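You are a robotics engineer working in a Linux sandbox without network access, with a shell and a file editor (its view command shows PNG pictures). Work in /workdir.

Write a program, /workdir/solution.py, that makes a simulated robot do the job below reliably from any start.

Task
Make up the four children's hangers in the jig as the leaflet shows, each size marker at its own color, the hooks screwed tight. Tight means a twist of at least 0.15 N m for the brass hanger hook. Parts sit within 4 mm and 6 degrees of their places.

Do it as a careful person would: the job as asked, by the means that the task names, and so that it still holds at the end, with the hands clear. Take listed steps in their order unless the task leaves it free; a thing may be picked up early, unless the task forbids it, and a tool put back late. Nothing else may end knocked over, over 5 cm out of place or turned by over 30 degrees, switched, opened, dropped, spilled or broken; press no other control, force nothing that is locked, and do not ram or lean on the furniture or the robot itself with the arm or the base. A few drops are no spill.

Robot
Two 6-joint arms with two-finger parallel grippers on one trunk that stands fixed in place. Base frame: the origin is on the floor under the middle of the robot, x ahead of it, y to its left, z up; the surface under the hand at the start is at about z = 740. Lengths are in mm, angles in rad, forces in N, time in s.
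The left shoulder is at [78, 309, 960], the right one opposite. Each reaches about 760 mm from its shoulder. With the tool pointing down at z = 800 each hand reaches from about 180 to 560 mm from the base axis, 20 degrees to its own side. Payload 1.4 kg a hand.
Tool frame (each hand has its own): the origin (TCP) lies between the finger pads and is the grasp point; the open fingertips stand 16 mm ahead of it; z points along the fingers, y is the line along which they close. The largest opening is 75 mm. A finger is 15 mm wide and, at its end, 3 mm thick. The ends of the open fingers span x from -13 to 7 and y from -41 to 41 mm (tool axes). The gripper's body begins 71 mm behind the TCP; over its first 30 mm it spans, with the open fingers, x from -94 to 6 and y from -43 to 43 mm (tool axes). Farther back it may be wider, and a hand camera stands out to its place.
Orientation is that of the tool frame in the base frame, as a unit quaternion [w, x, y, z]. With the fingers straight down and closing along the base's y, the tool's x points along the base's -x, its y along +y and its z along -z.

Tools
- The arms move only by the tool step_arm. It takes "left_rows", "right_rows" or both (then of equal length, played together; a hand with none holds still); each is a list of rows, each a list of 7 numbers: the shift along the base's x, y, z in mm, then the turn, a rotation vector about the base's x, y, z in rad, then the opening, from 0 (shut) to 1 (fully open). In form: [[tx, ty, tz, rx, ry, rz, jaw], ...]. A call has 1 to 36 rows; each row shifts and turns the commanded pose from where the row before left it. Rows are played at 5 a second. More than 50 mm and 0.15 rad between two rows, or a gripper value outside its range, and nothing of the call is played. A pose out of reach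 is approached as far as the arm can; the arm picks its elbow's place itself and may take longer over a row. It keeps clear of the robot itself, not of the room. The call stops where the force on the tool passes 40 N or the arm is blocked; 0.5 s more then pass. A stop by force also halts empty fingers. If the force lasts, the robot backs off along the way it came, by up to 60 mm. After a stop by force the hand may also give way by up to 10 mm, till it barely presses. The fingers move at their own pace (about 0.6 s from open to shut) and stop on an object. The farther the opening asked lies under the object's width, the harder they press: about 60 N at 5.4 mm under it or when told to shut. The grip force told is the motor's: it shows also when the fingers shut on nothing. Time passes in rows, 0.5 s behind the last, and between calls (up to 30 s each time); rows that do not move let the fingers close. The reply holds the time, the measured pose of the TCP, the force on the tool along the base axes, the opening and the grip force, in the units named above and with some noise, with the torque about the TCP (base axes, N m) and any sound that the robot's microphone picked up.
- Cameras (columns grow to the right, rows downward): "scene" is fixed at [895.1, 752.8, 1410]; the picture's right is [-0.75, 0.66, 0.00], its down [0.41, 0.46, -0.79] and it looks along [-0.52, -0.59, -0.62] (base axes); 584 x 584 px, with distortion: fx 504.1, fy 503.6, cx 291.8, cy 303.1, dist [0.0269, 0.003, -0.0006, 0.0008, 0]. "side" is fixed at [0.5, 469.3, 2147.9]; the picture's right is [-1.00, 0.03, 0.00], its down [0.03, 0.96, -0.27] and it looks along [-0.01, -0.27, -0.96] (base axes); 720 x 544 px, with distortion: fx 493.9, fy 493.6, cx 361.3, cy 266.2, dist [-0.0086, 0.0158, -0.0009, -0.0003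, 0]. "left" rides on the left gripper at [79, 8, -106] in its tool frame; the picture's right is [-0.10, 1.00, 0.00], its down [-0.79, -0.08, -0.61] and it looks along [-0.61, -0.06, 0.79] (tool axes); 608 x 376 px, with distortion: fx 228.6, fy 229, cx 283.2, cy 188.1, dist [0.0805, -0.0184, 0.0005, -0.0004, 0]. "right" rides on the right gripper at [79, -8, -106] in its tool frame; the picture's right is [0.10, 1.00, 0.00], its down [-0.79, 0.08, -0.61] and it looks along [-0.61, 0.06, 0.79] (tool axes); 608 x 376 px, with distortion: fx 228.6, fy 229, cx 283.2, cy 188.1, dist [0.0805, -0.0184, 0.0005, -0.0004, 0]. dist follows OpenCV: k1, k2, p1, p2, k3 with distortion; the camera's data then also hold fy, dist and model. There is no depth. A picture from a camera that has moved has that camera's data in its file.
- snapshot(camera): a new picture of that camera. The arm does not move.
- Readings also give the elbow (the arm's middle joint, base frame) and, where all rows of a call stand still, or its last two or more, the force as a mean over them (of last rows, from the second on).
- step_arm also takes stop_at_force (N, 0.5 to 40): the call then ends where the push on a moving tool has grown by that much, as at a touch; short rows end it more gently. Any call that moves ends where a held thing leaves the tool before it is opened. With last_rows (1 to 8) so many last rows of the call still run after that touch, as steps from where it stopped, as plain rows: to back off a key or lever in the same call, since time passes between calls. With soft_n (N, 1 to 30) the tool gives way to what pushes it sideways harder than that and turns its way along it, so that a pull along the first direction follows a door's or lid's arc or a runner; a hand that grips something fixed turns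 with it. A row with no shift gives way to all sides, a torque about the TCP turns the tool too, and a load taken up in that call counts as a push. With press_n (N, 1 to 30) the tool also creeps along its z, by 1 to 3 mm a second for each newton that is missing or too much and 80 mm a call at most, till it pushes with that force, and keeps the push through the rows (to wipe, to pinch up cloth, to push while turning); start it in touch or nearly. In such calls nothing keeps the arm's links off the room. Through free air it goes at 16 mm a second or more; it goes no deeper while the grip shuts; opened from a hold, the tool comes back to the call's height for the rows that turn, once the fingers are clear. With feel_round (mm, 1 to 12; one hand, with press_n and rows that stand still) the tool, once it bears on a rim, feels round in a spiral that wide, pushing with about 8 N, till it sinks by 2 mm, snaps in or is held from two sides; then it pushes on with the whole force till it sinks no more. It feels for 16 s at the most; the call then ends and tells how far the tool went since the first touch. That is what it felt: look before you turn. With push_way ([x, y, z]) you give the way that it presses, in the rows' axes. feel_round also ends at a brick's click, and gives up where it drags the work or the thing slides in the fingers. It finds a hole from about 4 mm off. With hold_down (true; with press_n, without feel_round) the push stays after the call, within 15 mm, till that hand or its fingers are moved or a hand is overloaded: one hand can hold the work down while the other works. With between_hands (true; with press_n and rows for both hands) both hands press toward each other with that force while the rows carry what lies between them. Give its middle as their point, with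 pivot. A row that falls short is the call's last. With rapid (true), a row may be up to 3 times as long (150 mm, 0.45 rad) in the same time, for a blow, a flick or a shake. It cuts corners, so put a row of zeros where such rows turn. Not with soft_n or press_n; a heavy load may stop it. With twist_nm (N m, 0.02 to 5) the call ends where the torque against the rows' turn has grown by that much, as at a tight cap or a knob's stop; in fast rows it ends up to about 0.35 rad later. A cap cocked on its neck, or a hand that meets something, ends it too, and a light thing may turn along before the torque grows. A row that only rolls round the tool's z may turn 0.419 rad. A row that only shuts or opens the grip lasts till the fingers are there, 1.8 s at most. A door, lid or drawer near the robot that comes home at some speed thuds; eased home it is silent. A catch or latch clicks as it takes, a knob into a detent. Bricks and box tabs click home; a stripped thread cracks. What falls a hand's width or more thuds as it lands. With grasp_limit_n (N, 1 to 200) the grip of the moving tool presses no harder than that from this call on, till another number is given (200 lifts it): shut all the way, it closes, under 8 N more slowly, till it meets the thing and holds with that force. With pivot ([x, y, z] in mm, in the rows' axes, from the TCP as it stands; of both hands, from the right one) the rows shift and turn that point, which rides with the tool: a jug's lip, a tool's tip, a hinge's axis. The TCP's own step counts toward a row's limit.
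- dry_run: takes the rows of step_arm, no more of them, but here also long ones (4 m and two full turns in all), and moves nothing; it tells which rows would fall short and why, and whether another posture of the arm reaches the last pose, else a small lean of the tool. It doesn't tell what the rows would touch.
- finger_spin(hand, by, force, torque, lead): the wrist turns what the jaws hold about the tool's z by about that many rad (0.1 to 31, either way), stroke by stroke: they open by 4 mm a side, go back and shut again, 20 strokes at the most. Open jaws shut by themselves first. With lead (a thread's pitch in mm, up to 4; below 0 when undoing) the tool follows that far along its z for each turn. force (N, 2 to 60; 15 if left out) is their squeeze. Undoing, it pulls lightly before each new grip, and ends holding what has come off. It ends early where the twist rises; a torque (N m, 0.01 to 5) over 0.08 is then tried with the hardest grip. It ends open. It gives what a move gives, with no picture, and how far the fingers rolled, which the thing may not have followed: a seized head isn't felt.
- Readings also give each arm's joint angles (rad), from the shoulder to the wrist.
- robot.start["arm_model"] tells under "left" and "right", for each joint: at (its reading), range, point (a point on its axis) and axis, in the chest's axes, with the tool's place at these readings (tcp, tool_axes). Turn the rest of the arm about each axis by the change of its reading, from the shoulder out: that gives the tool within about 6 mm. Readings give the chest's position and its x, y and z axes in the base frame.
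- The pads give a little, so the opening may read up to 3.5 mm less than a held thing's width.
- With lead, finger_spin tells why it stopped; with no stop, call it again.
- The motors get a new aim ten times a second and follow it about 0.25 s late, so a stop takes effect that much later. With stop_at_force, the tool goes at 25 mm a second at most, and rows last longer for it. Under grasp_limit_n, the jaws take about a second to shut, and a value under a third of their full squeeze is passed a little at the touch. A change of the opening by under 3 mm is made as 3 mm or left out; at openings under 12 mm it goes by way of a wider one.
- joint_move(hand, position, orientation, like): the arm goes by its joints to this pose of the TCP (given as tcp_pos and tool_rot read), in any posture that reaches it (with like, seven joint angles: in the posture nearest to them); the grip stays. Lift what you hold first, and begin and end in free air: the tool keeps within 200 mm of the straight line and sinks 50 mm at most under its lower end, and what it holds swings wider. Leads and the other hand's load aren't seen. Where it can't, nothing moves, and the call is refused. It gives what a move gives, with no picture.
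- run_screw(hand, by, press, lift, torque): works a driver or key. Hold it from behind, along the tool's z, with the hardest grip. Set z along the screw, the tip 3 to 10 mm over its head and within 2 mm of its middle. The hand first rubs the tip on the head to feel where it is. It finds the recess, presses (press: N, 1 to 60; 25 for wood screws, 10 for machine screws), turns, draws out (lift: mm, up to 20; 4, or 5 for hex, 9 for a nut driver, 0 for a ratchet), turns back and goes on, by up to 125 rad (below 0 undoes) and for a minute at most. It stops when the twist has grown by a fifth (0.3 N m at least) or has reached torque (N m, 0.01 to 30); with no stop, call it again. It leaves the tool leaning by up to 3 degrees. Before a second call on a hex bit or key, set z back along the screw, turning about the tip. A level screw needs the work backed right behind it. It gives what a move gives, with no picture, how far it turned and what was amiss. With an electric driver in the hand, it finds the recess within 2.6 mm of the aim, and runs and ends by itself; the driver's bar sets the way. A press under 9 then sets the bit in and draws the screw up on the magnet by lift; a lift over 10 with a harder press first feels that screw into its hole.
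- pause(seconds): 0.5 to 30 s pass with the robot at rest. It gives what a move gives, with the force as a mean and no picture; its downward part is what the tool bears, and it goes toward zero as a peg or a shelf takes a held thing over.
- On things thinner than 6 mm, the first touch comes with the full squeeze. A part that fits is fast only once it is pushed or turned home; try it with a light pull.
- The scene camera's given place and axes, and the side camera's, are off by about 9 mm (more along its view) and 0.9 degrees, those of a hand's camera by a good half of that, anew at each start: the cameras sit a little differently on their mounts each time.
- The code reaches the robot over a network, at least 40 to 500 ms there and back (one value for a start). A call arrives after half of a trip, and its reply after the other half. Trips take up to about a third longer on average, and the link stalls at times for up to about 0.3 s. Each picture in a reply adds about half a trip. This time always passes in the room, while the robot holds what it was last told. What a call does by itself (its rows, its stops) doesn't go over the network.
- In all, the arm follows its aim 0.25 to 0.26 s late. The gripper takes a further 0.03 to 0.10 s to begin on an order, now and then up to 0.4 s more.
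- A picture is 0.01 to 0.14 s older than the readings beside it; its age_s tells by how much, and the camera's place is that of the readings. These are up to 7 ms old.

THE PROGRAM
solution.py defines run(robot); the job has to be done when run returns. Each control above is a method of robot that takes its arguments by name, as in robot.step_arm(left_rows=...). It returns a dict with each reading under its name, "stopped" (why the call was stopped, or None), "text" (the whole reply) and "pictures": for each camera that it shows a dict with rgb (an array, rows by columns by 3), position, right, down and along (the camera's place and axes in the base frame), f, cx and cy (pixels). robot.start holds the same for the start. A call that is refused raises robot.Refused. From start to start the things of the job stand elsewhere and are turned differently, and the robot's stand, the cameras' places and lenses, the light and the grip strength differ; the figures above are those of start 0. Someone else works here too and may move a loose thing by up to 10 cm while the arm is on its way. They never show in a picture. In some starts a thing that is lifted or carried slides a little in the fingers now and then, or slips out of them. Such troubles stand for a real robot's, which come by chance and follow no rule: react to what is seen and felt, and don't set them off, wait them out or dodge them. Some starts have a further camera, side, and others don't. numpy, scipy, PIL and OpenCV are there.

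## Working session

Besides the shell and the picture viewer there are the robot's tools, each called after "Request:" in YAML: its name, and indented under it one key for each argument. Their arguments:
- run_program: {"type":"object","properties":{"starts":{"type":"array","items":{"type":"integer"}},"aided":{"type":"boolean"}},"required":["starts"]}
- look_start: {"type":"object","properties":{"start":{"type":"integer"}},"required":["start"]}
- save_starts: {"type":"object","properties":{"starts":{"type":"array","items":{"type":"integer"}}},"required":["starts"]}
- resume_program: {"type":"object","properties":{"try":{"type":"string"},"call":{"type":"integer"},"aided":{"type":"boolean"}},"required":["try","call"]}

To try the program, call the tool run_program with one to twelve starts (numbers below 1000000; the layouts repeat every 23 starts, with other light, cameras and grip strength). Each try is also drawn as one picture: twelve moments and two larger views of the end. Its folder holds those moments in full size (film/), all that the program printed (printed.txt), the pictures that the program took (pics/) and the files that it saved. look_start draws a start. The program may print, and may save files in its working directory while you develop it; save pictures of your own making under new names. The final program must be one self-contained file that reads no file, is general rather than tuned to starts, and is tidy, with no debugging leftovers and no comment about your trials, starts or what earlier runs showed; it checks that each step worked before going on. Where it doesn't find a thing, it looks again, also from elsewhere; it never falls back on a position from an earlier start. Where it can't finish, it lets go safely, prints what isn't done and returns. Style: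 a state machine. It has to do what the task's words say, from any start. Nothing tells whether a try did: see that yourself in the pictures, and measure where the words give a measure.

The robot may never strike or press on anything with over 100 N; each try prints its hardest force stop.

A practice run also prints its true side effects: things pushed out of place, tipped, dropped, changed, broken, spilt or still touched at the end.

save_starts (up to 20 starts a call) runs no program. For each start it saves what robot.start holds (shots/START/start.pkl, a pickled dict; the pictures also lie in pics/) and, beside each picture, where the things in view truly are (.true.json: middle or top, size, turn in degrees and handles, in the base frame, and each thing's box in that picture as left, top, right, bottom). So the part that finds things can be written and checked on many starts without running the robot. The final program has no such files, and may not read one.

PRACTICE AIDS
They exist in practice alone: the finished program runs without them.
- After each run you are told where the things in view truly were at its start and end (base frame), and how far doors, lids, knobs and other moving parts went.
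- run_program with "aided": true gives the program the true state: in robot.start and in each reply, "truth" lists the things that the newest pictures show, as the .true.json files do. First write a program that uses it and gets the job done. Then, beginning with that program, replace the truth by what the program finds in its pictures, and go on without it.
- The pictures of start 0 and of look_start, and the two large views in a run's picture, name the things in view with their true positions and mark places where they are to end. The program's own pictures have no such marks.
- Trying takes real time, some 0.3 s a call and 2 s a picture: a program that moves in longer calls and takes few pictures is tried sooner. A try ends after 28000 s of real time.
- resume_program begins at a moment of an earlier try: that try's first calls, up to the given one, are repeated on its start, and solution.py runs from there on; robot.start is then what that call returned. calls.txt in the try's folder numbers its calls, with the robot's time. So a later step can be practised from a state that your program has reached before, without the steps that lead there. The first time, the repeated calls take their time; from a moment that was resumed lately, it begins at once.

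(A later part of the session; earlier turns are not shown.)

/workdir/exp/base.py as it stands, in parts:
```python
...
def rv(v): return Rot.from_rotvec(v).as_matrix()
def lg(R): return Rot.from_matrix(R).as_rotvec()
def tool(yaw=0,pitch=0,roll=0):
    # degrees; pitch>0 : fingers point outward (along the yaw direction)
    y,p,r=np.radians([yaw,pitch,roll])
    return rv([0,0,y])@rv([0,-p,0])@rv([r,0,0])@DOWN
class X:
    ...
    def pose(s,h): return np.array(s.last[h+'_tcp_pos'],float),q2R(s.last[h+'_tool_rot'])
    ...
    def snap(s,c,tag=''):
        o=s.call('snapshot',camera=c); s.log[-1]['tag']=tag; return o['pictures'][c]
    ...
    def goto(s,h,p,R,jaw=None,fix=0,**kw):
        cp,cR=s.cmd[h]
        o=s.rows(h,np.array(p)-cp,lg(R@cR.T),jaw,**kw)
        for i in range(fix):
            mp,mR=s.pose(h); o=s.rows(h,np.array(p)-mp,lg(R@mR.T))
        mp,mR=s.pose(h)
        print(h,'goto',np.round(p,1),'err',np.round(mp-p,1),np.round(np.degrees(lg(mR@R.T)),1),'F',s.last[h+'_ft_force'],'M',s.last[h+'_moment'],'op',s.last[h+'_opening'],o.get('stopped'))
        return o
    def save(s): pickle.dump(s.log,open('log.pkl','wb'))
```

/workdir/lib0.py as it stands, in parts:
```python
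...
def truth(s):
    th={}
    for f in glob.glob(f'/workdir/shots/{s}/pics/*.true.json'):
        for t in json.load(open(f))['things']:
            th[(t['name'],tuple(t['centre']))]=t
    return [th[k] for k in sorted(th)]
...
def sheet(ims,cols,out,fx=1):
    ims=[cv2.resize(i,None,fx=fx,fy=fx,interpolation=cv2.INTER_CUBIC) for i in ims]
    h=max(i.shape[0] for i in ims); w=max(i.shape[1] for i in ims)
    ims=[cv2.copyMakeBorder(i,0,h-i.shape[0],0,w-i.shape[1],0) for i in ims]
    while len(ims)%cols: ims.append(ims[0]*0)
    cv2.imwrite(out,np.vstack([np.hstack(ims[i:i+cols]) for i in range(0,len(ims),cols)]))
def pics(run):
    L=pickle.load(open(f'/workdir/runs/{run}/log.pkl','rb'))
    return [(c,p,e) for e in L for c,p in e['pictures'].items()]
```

```bash
cd /workdir && cat > exp/kin.py <<'EOF'
import numpy as np
SIDE={'left':1.,'right':-1.}
QLO=np.array([-2.58309,-1.53589,0.03491,-1.53589,0.03491,-2.05949]); QHI=np.array([3.01942,2.05949,3.05433,1.53589,3.10669,2.05949])
Q0=np.array([0,0,np.pi/2,0,np.pi/2,0])
def _rot(a,t):
    K=np.array([[0,-a[2],a[1]],[a[2],0,-a[0]],[-a[1],a[0],0.]]); return np.eye(3)+np.sin(t)*K+(1-np.cos(t))*K@K
def fk(h,q,full=False):
    s=SIDE[h]
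    pts=np.array([[60,0,0],[80,0,0],[80,0,264],[325,0,324],[399,0,324],[399,0,324.]])+[0,300*s,960]
    ax=np.array([[0,0,-s],[0,1,0],[0,1,0],[0,1,0],[0,0,s],[-s,0,0.]])
    R=np.eye(3); t=np.zeros(3); P=[];A=[]
    for i in range(6):
        P.append(R@pts[i]+t); A.append(R@ax[i])
        Ri=_rot(ax[i],q[i]-Q0[i]); t=t+R@(pts[i]-Ri@pts[i]); R=R@Ri
    p=R@np.array([565.3,300*s,1240.])+t; Rt=R@np.array([[0,0,1],[0,1,0],[-1,0,0.]])
    return (p,Rt,np.array(P),np.array(A)) if full else (p,Rt)
def ik(h,p,R):
    s=SIDE[h]; W=p-166.3*R[:,2]-44*R[:,0]-[60,300*s,960]
    a=np.arctan2(W[1],W[0]); u=np.array([np.cos(a),np.sin(a),0]); n=np.array([-u[1],u[0],0])
    z=R[:,2]; yaw=np.arcsin(np.clip(z@n,-1,1)); pit=np.arctan2(-z[2],z@u)
    r=W@u-20-74*np.cos(pit); zz=W[2]+74*np.sin(pit)
    L1=264.;L2=np.hypot(245,60); D=np.hypot(r,zz)
    if D>L1+L2-0.5 or D<60: return None
    b=np.arccos((L1*L1+D*D-L2*L2)/(2*L1*D)); g=np.arccos((L1*L1+L2*L2-D*D)/(2*L1*L2))
    q2=np.arctan2(r,zz)-b
    e=(np.pi-g)-(np.pi/2-np.arctan2(60,245))
    q4=pit-q2-e
    up=u*np.sin(pit)+np.array([0,0,np.cos(pit)])
    y5=np.cross(up,z)
    roll=np.arctan2(R[:,1]@up,R[:,1]@y5)
    return np.array([-s*a,q2,e+np.pi/2,q4,np.pi/2+s*yaw,-s*roll])
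def margin(h,p,R):
    q=ik(h,np.array(p,float),R)
    if q is None: return -1
    return min((q-QLO).min(),(QHI-q).min(),q[2]-0.35)
EOF
cat > tmp/k2.py <<'EOF'
import sys; sys.path.insert(0,'/workdir'); sys.path.insert(0,'/workdir/exp')
from base import *; from kin import *
np.set_printoptions(suppress=True,precision=2,linewidth=200)
for h in SIDE:
  for i in range(3):
    q=np.random.uniform([-1,0,.5,-1,.5,-2],[1,1,2,1,2.5,2]); print(ik(h,*fk(h,q))-q)
print(fk('left',[-0.483, 0.093, 1.573, 1.471, 1.581, -0.48])[0],fk('right',[0.501, 0.208, 1.503, 1.429, 1.566, 0.499])[0])
# radial range for tool yaw relative to the arm plane
for z in (755,800,850,875,900,930,960):
  for pitch in (-15,0,15,30,45,60,90):
    out=[]
    for yaw in (0,45,90,110):
        ok=[r for r in range(100,800,5) if margin('right',[60+r,-300,z],tool(yaw,0)if pitch==0 else rv([0,-np.radians(pitch),0])@tool(yaw,0))>0.02]
        out.append((ok[0],ok[-1]) if ok else None)
    print(z,pitch,out)
EOF
python3 tmp/k2.py
```

```text
[ 0.  0.  0. -0. -0.  0.]
[ 0. -0.  0. -0.  0. -0.]
[ 0.  0. -0. -0.  0. -0.]
[ 0.  0. -0.  0.  0.  0.]
[-0.  0. -0.  0.  0. -0.]
[-0. -0. -0.  0. -0. -0.]
[ 276.66  438.48 1019.04] [ 301.45 -142.87 1003.23]
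755 -15 [(100, 425), (100, 435), (100, 465), (100, 480)]
755 0 [(100, 485), (100, 500), (100, 530), (110, 545)]
755 15 [(125, 550), (135, 565), (160, 590), (180, 605)]
755 30 [(190, 615), (200, 625), (225, 650), (240, 665)]
755 45 [(250, 670), (255, 680), (270, 700), (275, 710)]
755 60 [(325, 715), (100, 720), (100, 730), (100, 735)]
755 90 [(590, 745), (590, 740), (100, 730), (100, 720)]
800 -15 [(100, 415), (100, 425), (100, 455), (100, 465)]
800 0 [(100, 480), (100, 495), (100, 525), (100, 540)]
800 15 [(100, 545), (100, 560), (125, 590), (145, 605)]
800 30 [(160, 610), (175, 620), (210, 650), (230, 665)]
800 45 [(240, 670), (250, 680), (275, 700), (285, 710)]
800 60 [(300, 720), (300, 725), (100, 740), (100, 745)]
800 90 [(570, 760), (575, 755), (100, 745), (100, 740)]
850 -15 [(100, 395), (100, 405), (100, 430), (100, 440)]
850 0 [(100, 470), (100, 485), (100, 515), (100, 530)]
850 15 [(100, 535), (100, 545), (100, 580), (100, 595)]
850 30 [(100, 600), (100, 610), (100, 640), (100, 655)]
850 45 [(140, 665), (100, 675), (100, 695), (100, 710)]
850 60 [(285, 715), (100, 725), (100, 740), (100, 745)]
850 90 [(535, 770), (545, 765), (100, 760), (100, 755)]
875 -15 [(100, 380), (100, 385), (100, 410), (100, 420)]
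875 0 [(100, 460), (100, 475), (100, 505), (100, 520)]
875 15 [(100, 525), (100, 540), (100, 570), (100, 585)]
875 30 [(100, 595), (100, 605), (100, 635), (100, 650)]
875 45 [(130, 660), (100, 670), (100, 695), (100, 705)]
875 60 [(260, 715), (100, 720), (100, 740), (100, 745)]
875 90 [(510, 770), (520, 770), (100, 765), (100, 760)]
900 -15 [(100, 355), (100, 365), (100, 385), (100, 395)]
900 0 [(100, 450), (100, 460), (100, 490), (100, 505)]
900 15 [(100, 520), (100, 530), (100, 565), (100, 580)]
900 30 [(100, 585), (100, 600), (100, 630), (100, 645)]
900 45 [(115, 650), (100, 660), (100, 690), (100, 700)]
900 60 [(185, 710), (125, 715), (100, 735), (100, 745)]
900 90 [(475, 775), (490, 770), (100, 770), (100, 765)]
930 -15 [(100, 325), (100, 330), (100, 350), (100, 355)]
930 0 [(100, 430), (100, 440), (100, 470), (100, 485)]
930 15 [(100, 505), (100, 520), (100, 550), (100, 570)]
930 30 [(100, 575), (100, 585), (100, 620), (100, 635)]
930 45 [(100, 640), (100, 655), (115, 680), (120, 695)]
930 60 [(170, 705), (130, 710), (135, 730), (130, 740)]
930 90 [(405, 775), (440, 770), (100, 770), (100, 770)]
960 -15 [(100, 275), (100, 280), (120, 285), (150, 290)]
960 0 [(100, 400), (100, 410), (100, 440), (100, 460)]
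960 15 [(100, 490), (100, 505), (100, 540), (100, 555)]
960 30 [(100, 560), (100, 575), (100, 605), (105, 625)]
960 45 [(100, 630), (105, 645), (120, 670), (130, 685)]
960 60 [(150, 695), (135, 705), (140, 725), (150, 735)]
960 90 [(340, 770), (345, 770), (100, 770), (100, 770)]
```

```bash
cd /workdir && cat > exp/e2.py <<'EOF'
def T(robot,name): return [t for t in robot.start['truth'] if name in t['name']]
def run(robot):
    x=X(robot)
    def go(h,p,R,**kw):
        if margin(h,p,R)<0.03: print('skip',np.round(p)); return False
        o=x.goto(h,p,R,**kw)
        if 'out of reach' in o['text']: print('SHORT'); x.cmd[h]=x.pose(h)
        return True
    try:
        j=T(robot,'jig')[0]; c=np.array(j['centre'])
        go('right',[260,-420,980],tool(-20))
        rng=np.random.default_rng(1)
        n=0
        cam=np.array([79.5,8,-107.3]); look=np.array([-0.45,-0.06,0.89])
        poses=[]
        while len(poses)<36:
            R=tool(rng.uniform(-100,70),rng.uniform(-12,20),rng.uniform(-20,20))
            d=rng.uniform(240,340); tgt=np.array([c[0],c[1],760])+rng.uniform(-30,30,3)*[1,1,0]
            p=tgt-R@look*d-R@cam
            if p[2]>880 and margin('left',p,R)>0.1: poses.append((p,R))
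        cur=x.pose('left')
        while poses:
            i=min(range(len(poses)),key=lambda i:np.linalg.norm(poses[i][0]-cur[0])+150*np.linalg.norm(lg(poses[i][1]@cur[1].T)))
            cur=poses.pop(i)
            if go('left',*cur): x.snap('left')
        go('left',[250,520,980],tool(30))
        x.snap('side'); x.snap('scene')
    finally: x.save()
EOF
cat exp/base.py exp/kin.py exp/e2.py > solution.py
```

```text
(no output)
```

Request:
run_program:
  starts: [2,10,13]
  aided: true

```text
start 2: the program ran to its end; ended at 79 s after 76 calls; force stops 0; side effects: none; picture: runs/005_start2/film.png
truly, at the start (base frame, mm): hanger jig middle [462.0, 193.0, 771.0], turned -9.0 degrees; hanger body middle [428.0, 462.0, 795.0], turned -3.0 degrees; cedar ring middle [344.0, -81.0, 752.0], turned 164.0 degrees; pink size marker middle [485.0, -191.0, 756.0], turned 101.0 degrees; hanger body middle [426.0, 422.0, 795.0], turned -3.0 degrees; cedar ring middle [499.0, -46.0, 749.0], turned 36.0 degrees; yellow size marker middle [475.0, -114.0, 756.0], turned 124.0 degrees; hanger body middle [423.0, 382.0, 795.0], turned -3.0 degrees; cedar ring middle [485.0, -270.0, 752.0], turned -78.0 degrees; green size marker middle [423.0, -267.0, 756.0], turned 64.0 degrees; hanger body middle [421.0, 342.0, 795.0], turned -3.0 degrees; cedar ring middle [329.0, -194.0, 749.0], turned -99.0 degrees; blue size marker middle [395.0, -160.0, 756.0], turned 44.0 degrees; brass hanger hook middle [557.0, -55.0, 750.0], turned 152.0 degrees; brass hanger hook middle [572.0, -140.0, 745.0], turned 168.0 degrees; brass hanger hook middle [518.0, -228.0, 788.0], turned 0.0 degrees
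truly, at the end (base frame, mm): hanger jig middle [462.0, 193.0, 771.0], turned -9.0 degrees; hanger body middle [428.0, 462.0, 795.0], turned -3.0 degrees; cedar ring middle [344.0, -81.0, 752.0], turned 164.0 degrees; pink size marker middle [485.0, -191.0, 756.0], turned 101.0 degrees; hanger body middle [426.0, 422.0, 795.0], turned -3.0 degrees; cedar ring middle [499.0, -46.0, 749.0], turned 36.0 degrees; yellow size marker middle [475.0, -114.0, 756.0], turned 124.0 degrees; hanger body middle [423.0, 382.0, 795.0], turned -3.0 degrees; cedar ring middle [485.0, -270.0, 752.0], turned -78.0 degrees; green size marker middle [423.0, -267.0, 756.0], turned 64.0 degrees; hanger body middle [421.0, 342.0, 795.0], turned -3.0 degrees; cedar ring middle [329.0, -194.0, 749.0], turned -99.0 degrees; blue size marker middle [395.0, -160.0, 756.0], turned 44.0 degrees; brass hanger hook middle [557.0, -55.0, 750.0], turned 152.0 degrees; brass hanger hook middle [572.0, -140.0, 745.0], turned 168.0 degrees; brass hanger hook middle [518.0, -228.0, 788.0], turned 0.0 degrees
.  -0.5] F [2.3, 0.7, 0.5] M [0.03, 0.03, 0.0] op 75.0 None
left goto [384.1 165.4 889.8] err [-1.8  0.3  0.6] [-0.2  0.2 -0.1] F [2.2, -0.3, 0.7] M [0.0, 0.07, -0.03] op 75.0 None
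left goto [370.7 157.5 935.6] err [-0.9 -0.2 -0.2] [ 0.2 -0.   0.3] F [-0.8, 0.9, -1.0] M [0.02, -0.04, 0.02] op 75.0 None
left goto [351.4 186.5 936.8] err [-0.6 -0.7  0.1] [ 0.1  0.1 -0.1] F [-0.2, 0.5, -0.4] M [-0.01, 0.04, -0.01] op 75.0 None
left goto [420.1 140.8 901.6] err [-0.1  0.4  0.4] [-0.2  0.  -0.1] F [-3.8, 1.7, -1.2] M [-0.07, -0.04, -0.01] op 75.0 None
left goto [430.8 115.9 903.9] err [-0.4 -0.5  1.2] [-0.1 -0.2 -0.3] F [1.3, -0.1, 0.3] M [-0.02, 0.0, -0.06] op 75.0 None
left goto [391.3 236.3 884.6] err [-0.3  0.1 -0.2] [ 0.3  0.1 -0. ] F [-1.2, -0.6, -0.8] M [0.04, 0.01, 0.07] op 75.0 None
left goto [435.4 252.3 881.2] err [-1.4 -0.2  1.8] [-0.1 -0.2  0.2] F [-3.5, 0.2, 0.4] M [-0.05, -0.03, 0.04] op 75.0 None
left goto [442.7 247.5 893.2] err [ 0.  -1.7  2.1] [-0.1 -0.2  0.2] F [0.5, 0.0, -0.5] M [0.03, -0.02, 0.0] op 75.0 None
left goto [463.2 226.2 891.9] err [-1.3 -0.8  0.7] [-0.1  0.1 -0.1] F [3.0, -0.7, 0.7] M [-0.07, 0.02, -0.03] op 75.0 None
left goto [439.2 230.5 905.4] err [-1.2 -0.1  0.9] [-0.   0.1  0.1] F [4.3, -1.0, 0.4] M [-0.04, 0.03, 0.08] op 75.0 None
left goto [422.9 210.1 897.8] err [-1.1  0.3  0.2] [-0.1  0.2  0.3] F [3.0, -0.8, -0.2] M [-0.03, 0.04, 0.03] op 75.0 None
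left goto [446.4 234.4 941.8] err [-1.4  0.9 -0.8] [0.2 0.  0.2] F [-3.3, 1.1, -0.9] M [0.06, -0.06, 0.07] op 75.0 None
left goto [470.3 292.  884.1] err [-0.8 -0.7  2. ] [ 0.4 -0.   0.1] F [-4.2, 0.1, -0.9] M [0.04, 0.02, 0.05] op 75.0 None
left goto [464.2 316.4 905.6] err [-0.4 -0.8 -1. ] [0.6 0.  0.1] F [2.5, 0.0, 0.9] M [0.04, 0.04, -0.02] op 75.0 None
left goto [414.6 278.5 940.3] err [-0.1 -1.3  0.9] [ 0.  -0.  -0.2] F [2.0, 0.2, 0.1] M [0.01, -0.01, -0.03] op 75.0 None
left goto [430.9 279.5 913.6] err [-0.9 -1.6  0.8] [0.3 0.2 0. ] F [-1.8, -0.5, -0.4] M [0.02, 0.04, -0.04] op 75.0 None
left goto [418.9 239.  892.7] err [-0.4 -0.6 -0.7] [ 0.   0.3 -0. ] F [3.1, -0.8, 0.3] M [-0.04, 0.04, -0.03] op 75.0 None
left goto [383.8 229.6 940.4] err [ 0.3 -1.7 -1.7] [-0.2  0.   0.2] F [2.4, -0.8, -0.1] M [-0.04, 0.01, 0.0] op 75.0 None
left goto [350.5 260.9 892.5] err [ 0.4 -1.   0.6] [ 0.2 -0.2  0.1] F [2.7, -1.3, -0.1] M [0.03, 0.05, 0.04] op 75.0 None
left goto [250 520 980] err [ 0.1 -0.5  0.6] [ 0.3 -0.3  0. ] F [-1.8, -1.4, -0.6] M [-0.05, -0.02, -0.03] op 75.0 None

start 10: the program ran to its end; ended at 61 s after 76 calls; force stops 0; side effects: none; picture: runs/005_start10/film.png
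truly, at the start (base frame, mm): hanger jig middle [411.0, 248.0, 771.0], turned 161.0 degrees; hanger body middle [418.0, 540.0, 795.0], turned 8.0 degrees; cedar ring middle [386.0, 54.0, 749.0], turned -140.0 degrees; pink size marker middle [448.0, -128.0, 756.0], turned -90.0 degrees; hanger body middle [424.0, 500.0, 795.0], turned 8.0 degrees; cedar ring middle [474.0, -38.0, 752.0], turned 89.0 degrees; yellow size marker middle [424.0, 1.0, 756.0], turned 9.0 degrees; hanger body middle [429.0, 461.0, 795.0], turned 8.0 degrees; cedar ring middle [413.0, -233.0, 752.0], turned 145.0 degrees; green size marker middle [458.0, -174.0, 756.0], turned 110.0 degrees; hanger body middle [435.0, 421.0, 795.0], turned 8.0 degrees; cedar ring middle [331.0, -239.0, 749.0], turned 153.0 degrees; blue size marker middle [435.0, -84.0, 756.0], turned 16.0 degrees; brass hanger hook middle [594.0, 62.0, 745.0], turned 168.0 degrees; brass hanger hook middle [689.0, -48.0, 745.0], turned -106.0 degrees; brass hanger hook middle [503.0, -134.0, 753.0], turned 123.0 degrees
truly, at the end (base frame, mm): hanger jig middle [411.0, 248.0, 771.0], turned 161.0 degrees; hanger body middle [418.0, 540.0, 795.0], turned 8.0 degrees; cedar ring middle [386.0, 54.0, 749.0], turned -140.0 degrees; pink size marker middle [448.0, -128.0, 756.0], turned -90.0 degrees; hanger body middle [424.0, 500.0, 795.0], turned 8.0 degrees; cedar ring middle [474.0, -38.0, 752.0], turned 89.0 degrees; yellow size marker middle [424.0, 1.0, 756.0], turned 9.0 degrees; hanger body middle [429.0, 461.0, 795.0], turned 8.0 degrees; cedar ring middle [413.0, -233.0, 752.0], turned 145.0 degrees; green size marker middle [458.0, -174.0, 756.0], turned 110.0 degrees; hanger body middle [435.0, 421.0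, 795.0], turned 8.0 degrees; cedar ring middle [331.0, -239.0, 749.0], turned 153.0 degrees; blue size marker middle [435.0, -84.0, 756.0], turned 16.0 degrees; brass hanger hook middle [594.0, 62.0, 745.0], turned 168.0 degrees; brass hanger hook middle [689.0, -48.0, 745.0], turned -106.0 degrees; brass hanger hook middle [503.0, -134.0, 753.0], turned 123.0 degrees
0.1] F [1.1, -0.5, 0.8] M [0.01, -0.02, 0.03] op 74.9 None
left goto [309.5 271.2 924.2] err [-0.5 -1.3  0.2] [-0.1  0.3  0.1] F [2.7, 0.2, -0.2] M [-0.03, 0.02, -0.01] op 74.9 None
left goto [268.5 237.4 903.1] err [-1.6  0.1  0.2] [-0.2 -0.1 -0.2] F [1.7, -0.9, 0.8] M [0.02, 0.04, 0.02] op 74.9 None
left goto [302.9 244.2 898.6] err [-1.8 -0.2 -0.4] [-0.3  0.1 -0. ] F [-0.7, 0.9, -0.6] M [-0.01, -0.01, -0.01] op 74.9 None
left goto [350.3 211.6 884.1] err [-2.9  1.3  0.3] [ 0.2  0.1 -0.1] F [1.0, -1.4, 0.2] M [0.03, 0.04, 0.04] op 74.9 None
left goto [369.1 195.8 901.6] err [-1.1  1.1  0.7] [ 0.1 -0.2 -0.3] F [-2.4, 1.6, -0.6] M [-0.02, 0.0, -0.02] op 74.9 None
left goto [370.1 164.8 902.2] err [-0.3 -0.5  0.8] [ 0.1  0.  -0.2] F [2.6, -1.2, -0.6] M [0.01, -0.03, 0.05] op 74.9 None
left goto [379.8 170.9 903.9] err [-0.1 -0.5 -0.2] [ 0.3 -0.2 -0.4] F [1.4, -0.5, 0.5] M [0.04, 0.02, -0.02] op 74.9 None
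left goto [357.4 135.7 886.9] err [-0.4 -2.   2.7] [-0.2 -0.   0.2] F [-1.9, 1.1, -0.1] M [-0.02, -0.01, 0.03] op 74.9 None
left goto [343.1 222.4 942.2] err [ 0.7 -1.2  0.7] [ 0.  -0.1 -0.1] F [2.4, -2.5, 0.9] M [0.02, -0.01, 0.0] op 74.9 None
left goto [332.8 284.6 940.4] err [-2.1 -0.8 -0.2] [ 0.4 -0.   0.3] F [1.4, 0.0, 1.3] M [0.0, 0.0, 0.03] op 74.9 None
left goto [388.2 285.5 905.4] err [-2.3 -0.   0.2] [ 0.  -0.1  0. ] F [-2.1, -0.4, -0.3] M [0.0, 0.02, 0.02] op 74.9 None
left goto [391.7 302.5 893.2] err [-1.5 -0.1  1.5] [-0.2 -0.2  0.1] F [-3.0, -1.1, -0.9] M [0.04, -0.02, -0.01] op 74.9 None
left goto [363.6 333.5 940.3] err [ 0.  -1.2  1. ] [-0.1 -0.1 -0. ] F [-4.3, -0.8, -0.7] M [0.03, -0.03, -0.05] op 74.9 None
left goto [379.9 334.5 913.6] err [ 0.6 -0.7  1.3] [-0.1 -0.2 -0.4] F [-1.5, 0.3, 0.1] M [0.02, 0.02, 0.0] op 74.9 None
left goto [419.3 347.  884.1] err [-1.9 -1.3  2.2] [-0.   0.2  0.2] F [-0.9, 0.0, 0.0] M [0.02, -0.03, 0.03] op 74.9 None
left goto [413.2 371.4 905.6] err [-2.1 -0.9  1.9] [-0.1  0.2  0.4] F [3.2, 0.9, 0.6] M [0.04, 0.0, 0.02] op 74.9 None
left goto [395.4 289.4 941.8] err [-2.1  0.2  1.7] [-0.3  0.2 -0.3] F [-2.4, 0.3, -1.8] M [-0.03, -0.02, -0.03] op 74.9 None
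left goto [423.3 286.4 895. ] err [-1.5  1.1  1.5] [ 0.   0.2 -0.4] F [-2.9, 0.0, 0.6] M [0.01, -0.03, -0.02] op 74.9 None
left goto [371.9 265.1 897.8] err [ 0.5 -0.3  0.5] [-0.2  0.3 -0.3] F [2.5, -0.6, 1.2] M [-0.01, 0.03, -0.07] op 74.9 None
left goto [250 520 980] err [ 0.1 -1.6 -0.5] [ 0.1 -0.1 -0.6] F [-0.6, 0.0, -0.1] M [0.01, -0.01, 0.0] op 74.9 None

start 13: the program ran to its end; ended at 84 s after 76 calls; force stops 0; side effects: none; picture: runs/005_start13/film.png
truly, at the start (base frame, mm): hanger jig middle [409.0, 217.0, 771.0], turned 12.0 degrees; hanger body middle [454.0, 591.0, 795.0], turned 7.0 degrees; cedar ring middle [410.0, 51.0, 752.0], turned -40.0 degrees; pink size marker middle [448.0, -78.0, 756.0], turned -90.0 degrees; hanger body middle [459.0, 551.0, 795.0], turned 7.0 degrees; cedar ring middle [558.0, -149.0, 751.0], turned -167.0 degrees; yellow size marker middle [467.0, 88.0, 756.0], turned 39.0 degrees; hanger body middle [464.0, 512.0, 795.0], turned 7.0 degrees; cedar ring middle [398.0, -64.0, 752.0], turned -170.0 degrees; green size marker middle [407.0, -132.0, 756.0], turned 42.0 degrees; hanger body middle [469.0, 472.0, 795.0], turned 7.0 degrees; cedar ring middle [341.0, -115.0, 752.0], turned 96.0 degrees; blue size marker middle [468.0, -26.0, 756.0], turned -62.0 degrees; brass hanger hook middle [574.0, 64.0, 748.0], turned -145.0 degrees; brass hanger hook middle [569.0, -38.0, 750.0], turned 140.0 degrees; brass hanger hook middle [518.0, -78.0, 788.0], turned 0.0 degrees
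truly, at the end (base frame, mm): hanger jig middle [409.0, 217.0, 771.0], turned 12.0 degrees; hanger body middle [454.0, 591.0, 795.0], turned 7.0 degrees; cedar ring middle [410.0, 51.0, 752.0], turned -40.0 degrees; pink size marker middle [448.0, -78.0, 756.0], turned -90.0 degrees; hanger body middle [459.0, 551.0, 795.0], turned 7.0 degrees; cedar ring middle [558.0, -149.0, 751.0], turned -167.0 degrees; yellow size marker middle [467.0, 88.0, 756.0], turned 39.0 degrees; hanger body middle [464.0, 512.0, 795.0], turned 7.0 degrees; cedar ring middle [398.0, -64.0, 752.0], turned -170.0 degrees; green size marker middle [407.0, -132.0, 756.0], turned 42.0 degrees; hanger body middle [469.0, 472.0, 795.0], turned 7.0 degrees; cedar ring middle [341.0, -115.0, 752.0], turned 96.0 degrees; blue size marker middle [468.0, -26.0, 756.0], turned -62.0 degrees; brass hanger hook middle [574.0, 64.0, 748.0], turned -145.0 degrees; brass hanger hook middle [569.0, -38.0, 750.0], turned 140.0 degrees; brass hanger hook middle [518.0, -78.0, 788.0], turned 0.0 degrees
.5, 1.8, -0.4] M [-0.04, -0.01, 0.02] op 75.0 None
left goto [345.9 226.5 888.5] err [-0.4  0.1  2.1] [ 0.1 -0.1  0.1] F [3.9, -1.3, -0.3] M [-0.01, 0.03, -0.02] op 75.0 None
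left goto [323.8 236.7 889.6] err [-2.4 -0.5  1.6] [-0.3  0.3  0.2] F [3.1, -1.4, 0.4] M [0.0, 0.03, 0.03] op 75.0 None
left goto [315.  217.3 920.3] err [-1.2 -0.6  1.7] [-0.  -0.  -0.1] F [0.0, 0.1, -1.0] M [0.0, -0.02, -0.01] op 75.0 None
left goto [351.1 241.7 928.2] err [-0.6  0.6  1.4] [-0.3 -0.1  0.3] F [-3.8, 0.8, -0.4] M [0.01, -0.09, 0.03] op 75.0 None
left goto [352.9 261.  898.5] err [-1.4  0.5  1.6] [ 0.3 -0.  -0.2] F [2.2, -1.2, -0.3] M [0.06, 0.03, -0.07] op 75.0 None
left goto [338.3 260.3 884.6] err [-0.4 -0.4  1.3] [-0.2 -0.2  0.3] F [0.3, -0.8, 0.6] M [0.06, 0.01, 0.03] op 75.0 None
left goto [365.9 263.  892.7] err [-3.  -0.6  1.7] [-0.3  0.1 -0.2] F [2.3, -0.4, 0.1] M [-0.01, 0.04, -0.01] op 75.0 None
left goto [386.2 254.5 905.4] err [-1.8 -0.3  1.7] [-0.   0.1  0.1] F [-2.7, 0.9, -0.7] M [0.04, -0.02, 0.01] op 75.0 None
left goto [389.7 271.5 893.2] err [-1.5  0.7  1.3] [ 0.  -0.2 -0. ] F [-4.1, 0.9, -0.3] M [0.01, -0.02, -0.05] op 75.0 None
left goto [361.6 302.5 940.3] err [-2.7 -1.1  0.7] [-0.   0.1 -0.2] F [-0.7, -0.2, -1.4] M [-0.02, -0.01, -0.06] op 75.0 None
left goto [377.9 303.5 913.6] err [-2.  -1.2  1.8] [ 0.2 -0.1 -0.2] F [-3.7, -1.0, -1.1] M [0.0, -0.01, -0.03] op 75.0 None
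left goto [289.1 297.6 910.1] err [-2.4 -1.4  0.2] [-0.1  0.2 -0.2] F [2.8, 1.2, 0.0] M [0.02, -0.03, -0.04] op 75.0 None
left goto [298.1 296.4 922.5] err [-1.4 -0.   1. ] [-0.1 -0.  -0.3] F [-0.6, -0.7, -0.3] M [0.01, 0.02, 0.0] op 75.0 None
left goto [330.8 253.6 940.4] err [-2.  -1.2  1. ] [-0.   0.4  0.2] F [0.9, -0.7, -0.2] M [-0.05, 0.05, -0.02] op 75.0 None
left goto [369.9 234.1 897.8] err [-1.7 -1.2  1.6] [-0.   0.2 -0.1] F [-3.3, 0.6, -1.0] M [0.0, -0.02, 0.02] op 75.0 None
left goto [393.4 258.4 941.8] err [-1.1  0.1  2.1] [ 0.1 -0.1  0.2] F [-2.7, 1.1, -0.6] M [-0.01, -0.05, 0.05] op 75.0 None
left goto [421.3 255.4 895. ] err [-0.7 -0.4  2.1] [-0.2 -0.  -0.3] F [-3.6, 0.6, -0.8] M [0.0, -0.01, -0.04] op 75.0 None
left goto [417.3 316.  884.1] err [ 0.  -0.6  2.7] [-0.1 -0.4 -0. ] F [2.6, -0.4, 0.6] M [0.05, -0.03, 0.06] op 75.0 None
left goto [411.2 340.4 905.6] err [-1.9  0.   2.1] [0.3 0.3 0. ] F [3.2, 0.1, -0.1] M [0.05, 0.06, 0.04] op 75.0 None
left goto [250 520 980] err [-2.6 -2.   0.3] [-0.1 -0.6 -0.1] F [-1.5, -0.4, -1.0] M [0.02, -0.01, -0.08] op 75.0 None
```

```bash
cd /workdir; ls runs; grep -c SHORT runs/*/printed.txt; ls -la --time-style=full-iso runs/*/log.pkl
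```

```text
003_start18
004_start0
005_start10
005_start13
005_start2
runs/004_start0/printed.txt:0
runs/005_start10/printed.txt:0
runs/005_start13/printed.txt:0
runs/005_start2/printed.txt:0
-rw-r--r-- 1 agent agent 17062846 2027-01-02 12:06:44.165395606 +0000 runs/004_start0/log.pkl
-rw-r--r-- 1 agent agent 30769507 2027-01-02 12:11:00.829406432 +0000 runs/005_start10/log.pkl
-rw-r--r-- 1 agent agent 30775954 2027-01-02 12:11:13.181406953 +0000 runs/005_start13/log.pkl
-rw-r--r-- 1 agent agent 30766280 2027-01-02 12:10:59.477406375 +0000 runs/005_start2/log.pkl
```

```bash
cd /workdir && df -h . | tail -1; python3 -c "
from lib0 import *
P=pics('005_start2')[4:40]
sheet([P[i][1]['rgb'][:260,100:520,::-1] for i in (0,7,14,20,27,33)],3,'tmp/a.png',1.5)
"
```

```text
/dev/vda        252G  1.7G   80G   3% /
```

View /workdir/tmp/a.png

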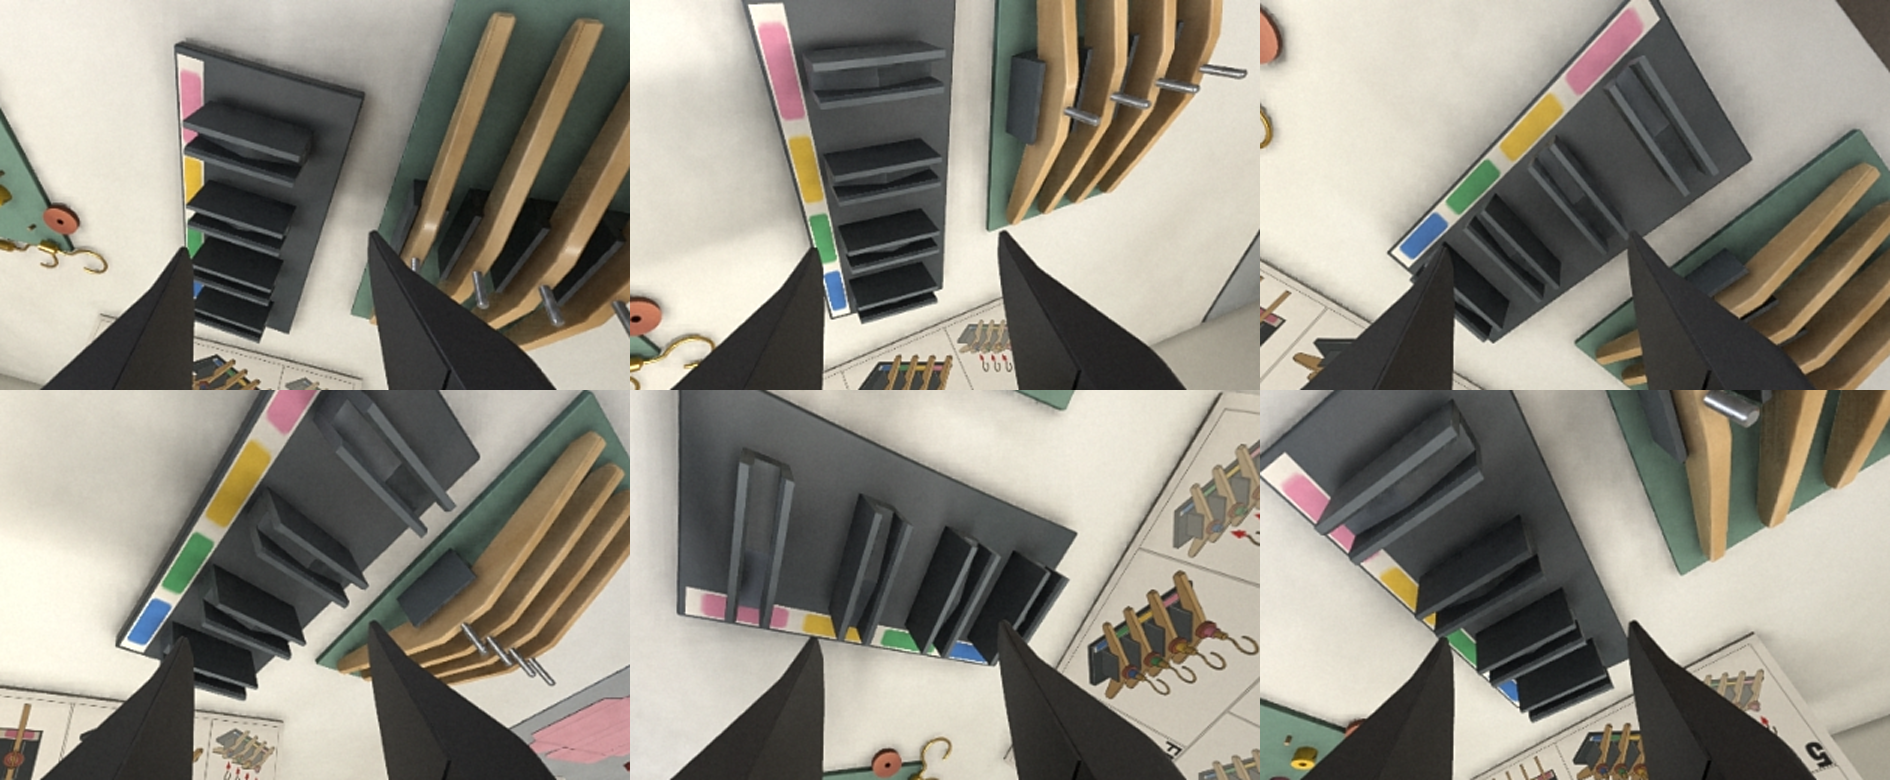

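```bash
cd /workdir && cat > exp/trk.py <<'EOF'
import numpy as np, cv2, pickle
from scipy.spatial.transform import Rotation as Rot
from scipy.spatial import ConvexHull
def rv(v): return Rot.from_rotvec(v).as_matrix()
def lg(R): return Rot.from_matrix(R).as_rotvec()
class Cam:
    def __init__(s,p):
        s.rgb=p['rgb']; s.f=np.array([p['f'],p['fy']]); s.c=np.array([p['cx'],p['cy']]); s.k=np.array(p['dist'])
        R=np.array([p['right'],p['down'],p['along']],float).T; u,_,vt=np.linalg.svd(R); s.R=u@vt; s.p=np.array(p['position'],float)
        s.R0=s.R.copy(); s.p0=s.p.copy()
        s.img=cv2.GaussianBlur(s.rgb.astype(np.float32),(0,0),0.6); s.h,s.w=s.rgb.shape[:2]; s.mask=np.zeros((s.h,s.w),bool)
    def pc(s,d):
        z=np.maximum(d[...,2],1e-3); x=np.clip(d[...,0]/z,-2,2); y=np.clip(d[...,1]/z,-2,2)
        k1,k2,p1,p2,k3=s.k; r2=np.minimum(x*x+y*y,2.6); k=1+k1*r2+k2*r2*r2
        return np.stack([x*k+2*p1*x*y+p2*(r2+2*x*x),y*k+p1*(r2+2*y*y)+2*p2*x*y],-1)*s.f+s.c
    def proj(s,P): return s.pc((np.asarray(P,float)-s.p)@s.R)
    def ray(s,uv):
        n=cv2.undistortPointsIter(np.asarray(uv,float).reshape(-1,1,2),np.array([[s.f[0],0,s.c[0]],[0,s.f[1],s.c[1]],[0,0,1]]),s.k,None,None,(3,30,1e-9)).reshape(-1,2)
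        d=np.c_[n,np.ones(len(n))]@s.R.T; return d/np.linalg.norm(d,axis=1)[:,None]
    def samp(s,uv,img=None):
        uv=uv.astype(np.float32); return cv2.remap(s.img if img is None else img,uv[...,0],uv[...,1],cv2.INTER_CUBIC,borderMode=cv2.BORDER_REPLICATE)
    def ok(s,uv,m=3):
        g=(uv[:,0]>m)&(uv[:,0]<s.w-1-m)&(uv[:,1]>m)&(uv[:,1]<s.h-1-m)
        i=np.clip(np.round(uv).astype(int),0,[s.w-1,s.h-1]); return g&~s.mask[i[:,1],i[:,0]]
def hidden(eq,o,P,eps=0.6):
    d=P-o; L=np.linalg.norm(d,axis=1); d=d/L[:,None]
    a=eq[:,:3]@o+eq[:,3]+0.15; b=d@eq[:,:3].T
    with np.errstate(all='ignore'): t=-a/b
    t0=np.where(b<0,t,-np.inf).max(1); t1=np.where(b>0,t,np.inf).min(1)
    return (t0<t1)&(t0<L-eps)&(t1>0)
def boxeq(lo,hi): return np.array([[1,0,0,-hi[0]],[0,1,0,-hi[1]],[0,0,1,-hi[2]],[-1,0,0,lo[0]],[0,-1,0,lo[1]],[0,0,-1,lo[2]]],float)
def seg(a,b,n):
    a=np.array(a,float);b=np.array(b,float); t=(np.arange(n)+.5)/n
    return a+(b-a)*t[:,None],np.tile((b-a)/np.linalg.norm(b-a),(n,1))
def search(c,P,T,rng):
    uv=c.proj(P); t=c.proj(P+T*.5)-uv; t/=np.linalg.norm(t,axis=1)[:,None]+1e-9; n=np.c_[-t[:,1],t[:,0]]
    s=np.arange(-rng-1,rng+1.01,.5)
    pr=sum(c.samp(uv[:,None]+t[:,None]*k+n[:,None]*s[None,:,None]) for k in(-1,0,1))/3
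    g=np.linalg.norm(pr[:,2:]-pr[:,:-2],axis=2); s=s[1:-1]
    pk=(g[:,1:-1]>=g[:,:-2])&(g[:,1:-1]>g[:,2:])
    sc=np.where(pk,np.sqrt(g[:,1:-1])*np.exp(-.5*(s[1:-1]/(rng*.7))**2),0); i=sc.argmax(1)+1; r=np.arange(len(P))
    a,b,d=g[r,i-1],g[r,i],g[r,i+1]; off=s[i]+.25*(a-d)/np.minimum(a-2*b+d,-1e-6)
    w=np.where(sc.max(1)>0,np.clip((b-4)/20,0,1),0)
    return uv+n*np.clip(off,-rng,rng)[:,None],n,w
def refine(c,P,T,ranges=(8,5,3,2,1.5)):
    for rng in ranges:
        g=c.ok(c.proj(P)); Pg=P[g]; m,n,w=search(c,Pg,T[g],rng)
        for it in range(4):
            D=(Pg-c.p)@c.R; r=((c.pc(D)-m)*n).sum(1)
            J=np.stack([((c.pc(D+e*.01)-c.pc(D))*n).sum(1)/.01 for e in np.eye(3)],1)
            J=np.c_[-J,np.cross(J,D)]
            W=w/(1+(r/(rng*.25))**2)**2
            dx=-np.linalg.solve(J.T@(J*W[:,None])+np.diag([1e-3]*3+[10]*3),J.T@(W*r))
            c.p=c.p+c.R@dx[:3]; c.R=c.R@rv(dx[3:])
    return np.sqrt((W*r*r).sum()/W.sum()),W.sum()/len(W),np.sqrt(np.diag(np.linalg.inv(J.T@(J*W[:,None])+1e-9*np.eye(6))))
def coarse(c,P,T,span=30):
    gx=cv2.Sobel(c.img,-1,1,0)/8; gy=cv2.Sobel(c.img,-1,0,1)/8
    ori=[np.minimum(np.linalg.norm(gx*np.cos(a)+gy*np.sin(a),axis=2),25)*~c.mask for a in np.arange(8)*np.pi/8]
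    ori=[o-0.7*ori[(i+4)%8] for i,o in enumerate(ori)]
    O=np.stack([cv2.GaussianBlur(o,(0,0),2) for o in ori]); best=(-1e9,)
    R0=c.R.copy(); g=c.ok(c.proj(P)); P=P[g][::2];T=T[g][::2]
    uv=c.proj(P); t=c.proj(P+T*.5)-uv; b=np.round((np.arctan2(t[:,1],t[:,0])+np.pi/2)/(np.pi/8)).astype(int)%8
    D=(P-c.p)@c.R; A=np.radians(np.arange(-7,7.1,.7))
    G=np.array([[a,b_,z] for a in A for b_ in A for z in np.radians(np.arange(-6,6.1,1.5))]); Rs=Rot.from_rotvec(G).as_matrix()
    q=np.round(c.pc(D@Rs)).astype(int); sc=O[b[None],np.clip(q[...,1],0,c.h-1),np.clip(q[...,0],0,c.w-1)].mean(1)
    c.R=R0@Rs[sc.argmax()]
def draw(c,P,fx=3):
    im=cv2.resize(c.rgb[:,:,::-1],None,fx=fx,fy=fx,interpolation=cv2.INTER_CUBIC)
    uv=c.proj(P); 
    for u in uv[c.ok(uv)]: cv2.circle(im,tuple(np.round(((u+.5)*fx-.5)*16).astype(int)),12,(0,0,255),-1,shift=4)
    return im
def gripmask(cams):
    S=np.array([cv2.cvtColor(c.rgb,cv2.COLOR_RGB2GRAY) for c in cams],np.float32)
    m=(np.percentile(S,75,axis=0)<95).astype(np.uint8); m[:150]=0
    n,l=cv2.connectedComponents(m); m=(l==l[360,300]).astype(np.uint8); m=cv2.morphologyEx(m,cv2.MORPH_CLOSE,np.ones((9,9),np.uint8))
    return cv2.dilate(m,np.ones((9,9),np.uint8))>0
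EOF
cat > tmp/j1.py <<'EOF'
import sys; sys.path[:0]=['/workdir','/workdir/exp']
from lib0 import *; from trk import *
np.set_printoptions(suppress=True,precision=2,linewidth=200)
J0=dict(L=140,W=70,H=12,pitch=65,wi=6,wo=11,y0=-32,y1=48,top=62,s0=-67,s1=-45,sx=137,p0=-64,p1=-48,px=27,x0=0)
def jig(J):
    E=[];tag=[]
    def rect(x0,x1,y0,y1,z,nx,ny,t):
        for a,b,n in(((x0,y0,z),(x1,y0,z),nx),((x1,y0,z),(x1,y1,z),ny),((x1,y1,z),(x0,y1,z),nx),((x0,y1,z),(x0,y0,z),ny)): E.append(seg(a,b,n)); tag.extend([t]*n)
    rect(-J['L'],J['L'],-J['W'],J['W'],J['H'],50,25,0); rect(-J['L'],J['L'],-J['W'],J['W'],0,50,25,1)
    rect(-J['sx'],J['sx'],J['s0'],J['s1'],J['H'],50,4,2)
    S=[boxeq([-J['L'],-J['W'],0],[J['L'],J['W'],J['H']])]
    for k in range(4):
        x=(k-1.5)*J['pitch']+J['x0']
        rect(x-J['px'],x+J['px'],J['p0'],J['p1'],J['H'],6,2,3)
        for sg in(-1,1):
            a,b=sorted([x+sg*J['wi'],x+sg*J['wo']]); rect(a,b,J['y0'],J['y1'],J['top'],1,12,4); S.append(boxeq([a,J['y0'],J['H']],[b,J['y1'],J['top']]))
            for y in('y0','y1'): E.append(seg((x+sg*J['wo'],J[y],J['H']),(x+sg*J['wo'],J[y],J['top']),8)); tag.extend([5]*8)
    return np.vstack([e[0] for e in E]),np.vstack([e[1] for e in E]),S,np.array(tag)
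def vis(P,S,o): return ~np.any([hidden(e,o,P) for e in S],0)
def setup(run,s):
    Pi=pics(run)[4:40]; cams=[Cam(p[1]) for p in Pi]; m=gripmask(cams)
    j=[t for t in truth(s) if 'jig' in t['name']][0]; Rj=rv([0,0,np.radians(j['yaw'])]); pj=np.array(j['centre'][:2]+[740.])
    for c in cams: c.mask=m
    return cams,Rj,pj
if __name__=='__main__':
    cams,Rj,pj=setup('005_start2',2)
    P,T,S,tag=jig(J0); ims=[]
    for c in [cams[i] for i in (7,14,20,27)]:
        v=vis(P,S,(c.p-pj)@Rj); Pw=P[v]@Rj.T+pj; Tw=T[v]@Rj.T
        k=tag[v]<4
        coarse(c,Pw[k],Tw[k]); print(refine(c,Pw[k],Tw[k]),c.p-c.p0,np.degrees(lg(c.R@c.R0.T)))
        ims.append(draw(c,Pw)[:700,300:1300])
    sheet(ims,2,'tmp/a.png')
EOF
python3 tmp/j1.py
```

```text
(np.float64(0.15131065808230998), np.float64(0.5665951987757166), array([5.66, 2.35, 0.91, 0.01, 0.01, 0.01])) [-1.46 22.69  6.21] [-4.57 -0.56  2.05]
(np.float64(0.1703857994164787), np.float64(0.4907656524639903), array([1.8 , 2.84, 0.56, 0.01, 0.01, 0.  ])) [ 3.5  -2.98 -4.12] [ 1.13 -0.33  1.63]
(np.float64(0.18009698786837486), np.float64(0.4291651970462838), array([1.74, 2.44, 0.76, 0.01, 0.01, 0.  ])) [ 4.62 -3.15  0.59] [-0.16 -1.37  1.81]
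(np.float64(0.13897385419118008), np.float64(0.5524290791841329), array([1.31, 2.33, 0.52, 0.01, 0.  , 0.  ])) [-7.45 -7.91  0.57] [ 1.57 -0.98  2.08]
```

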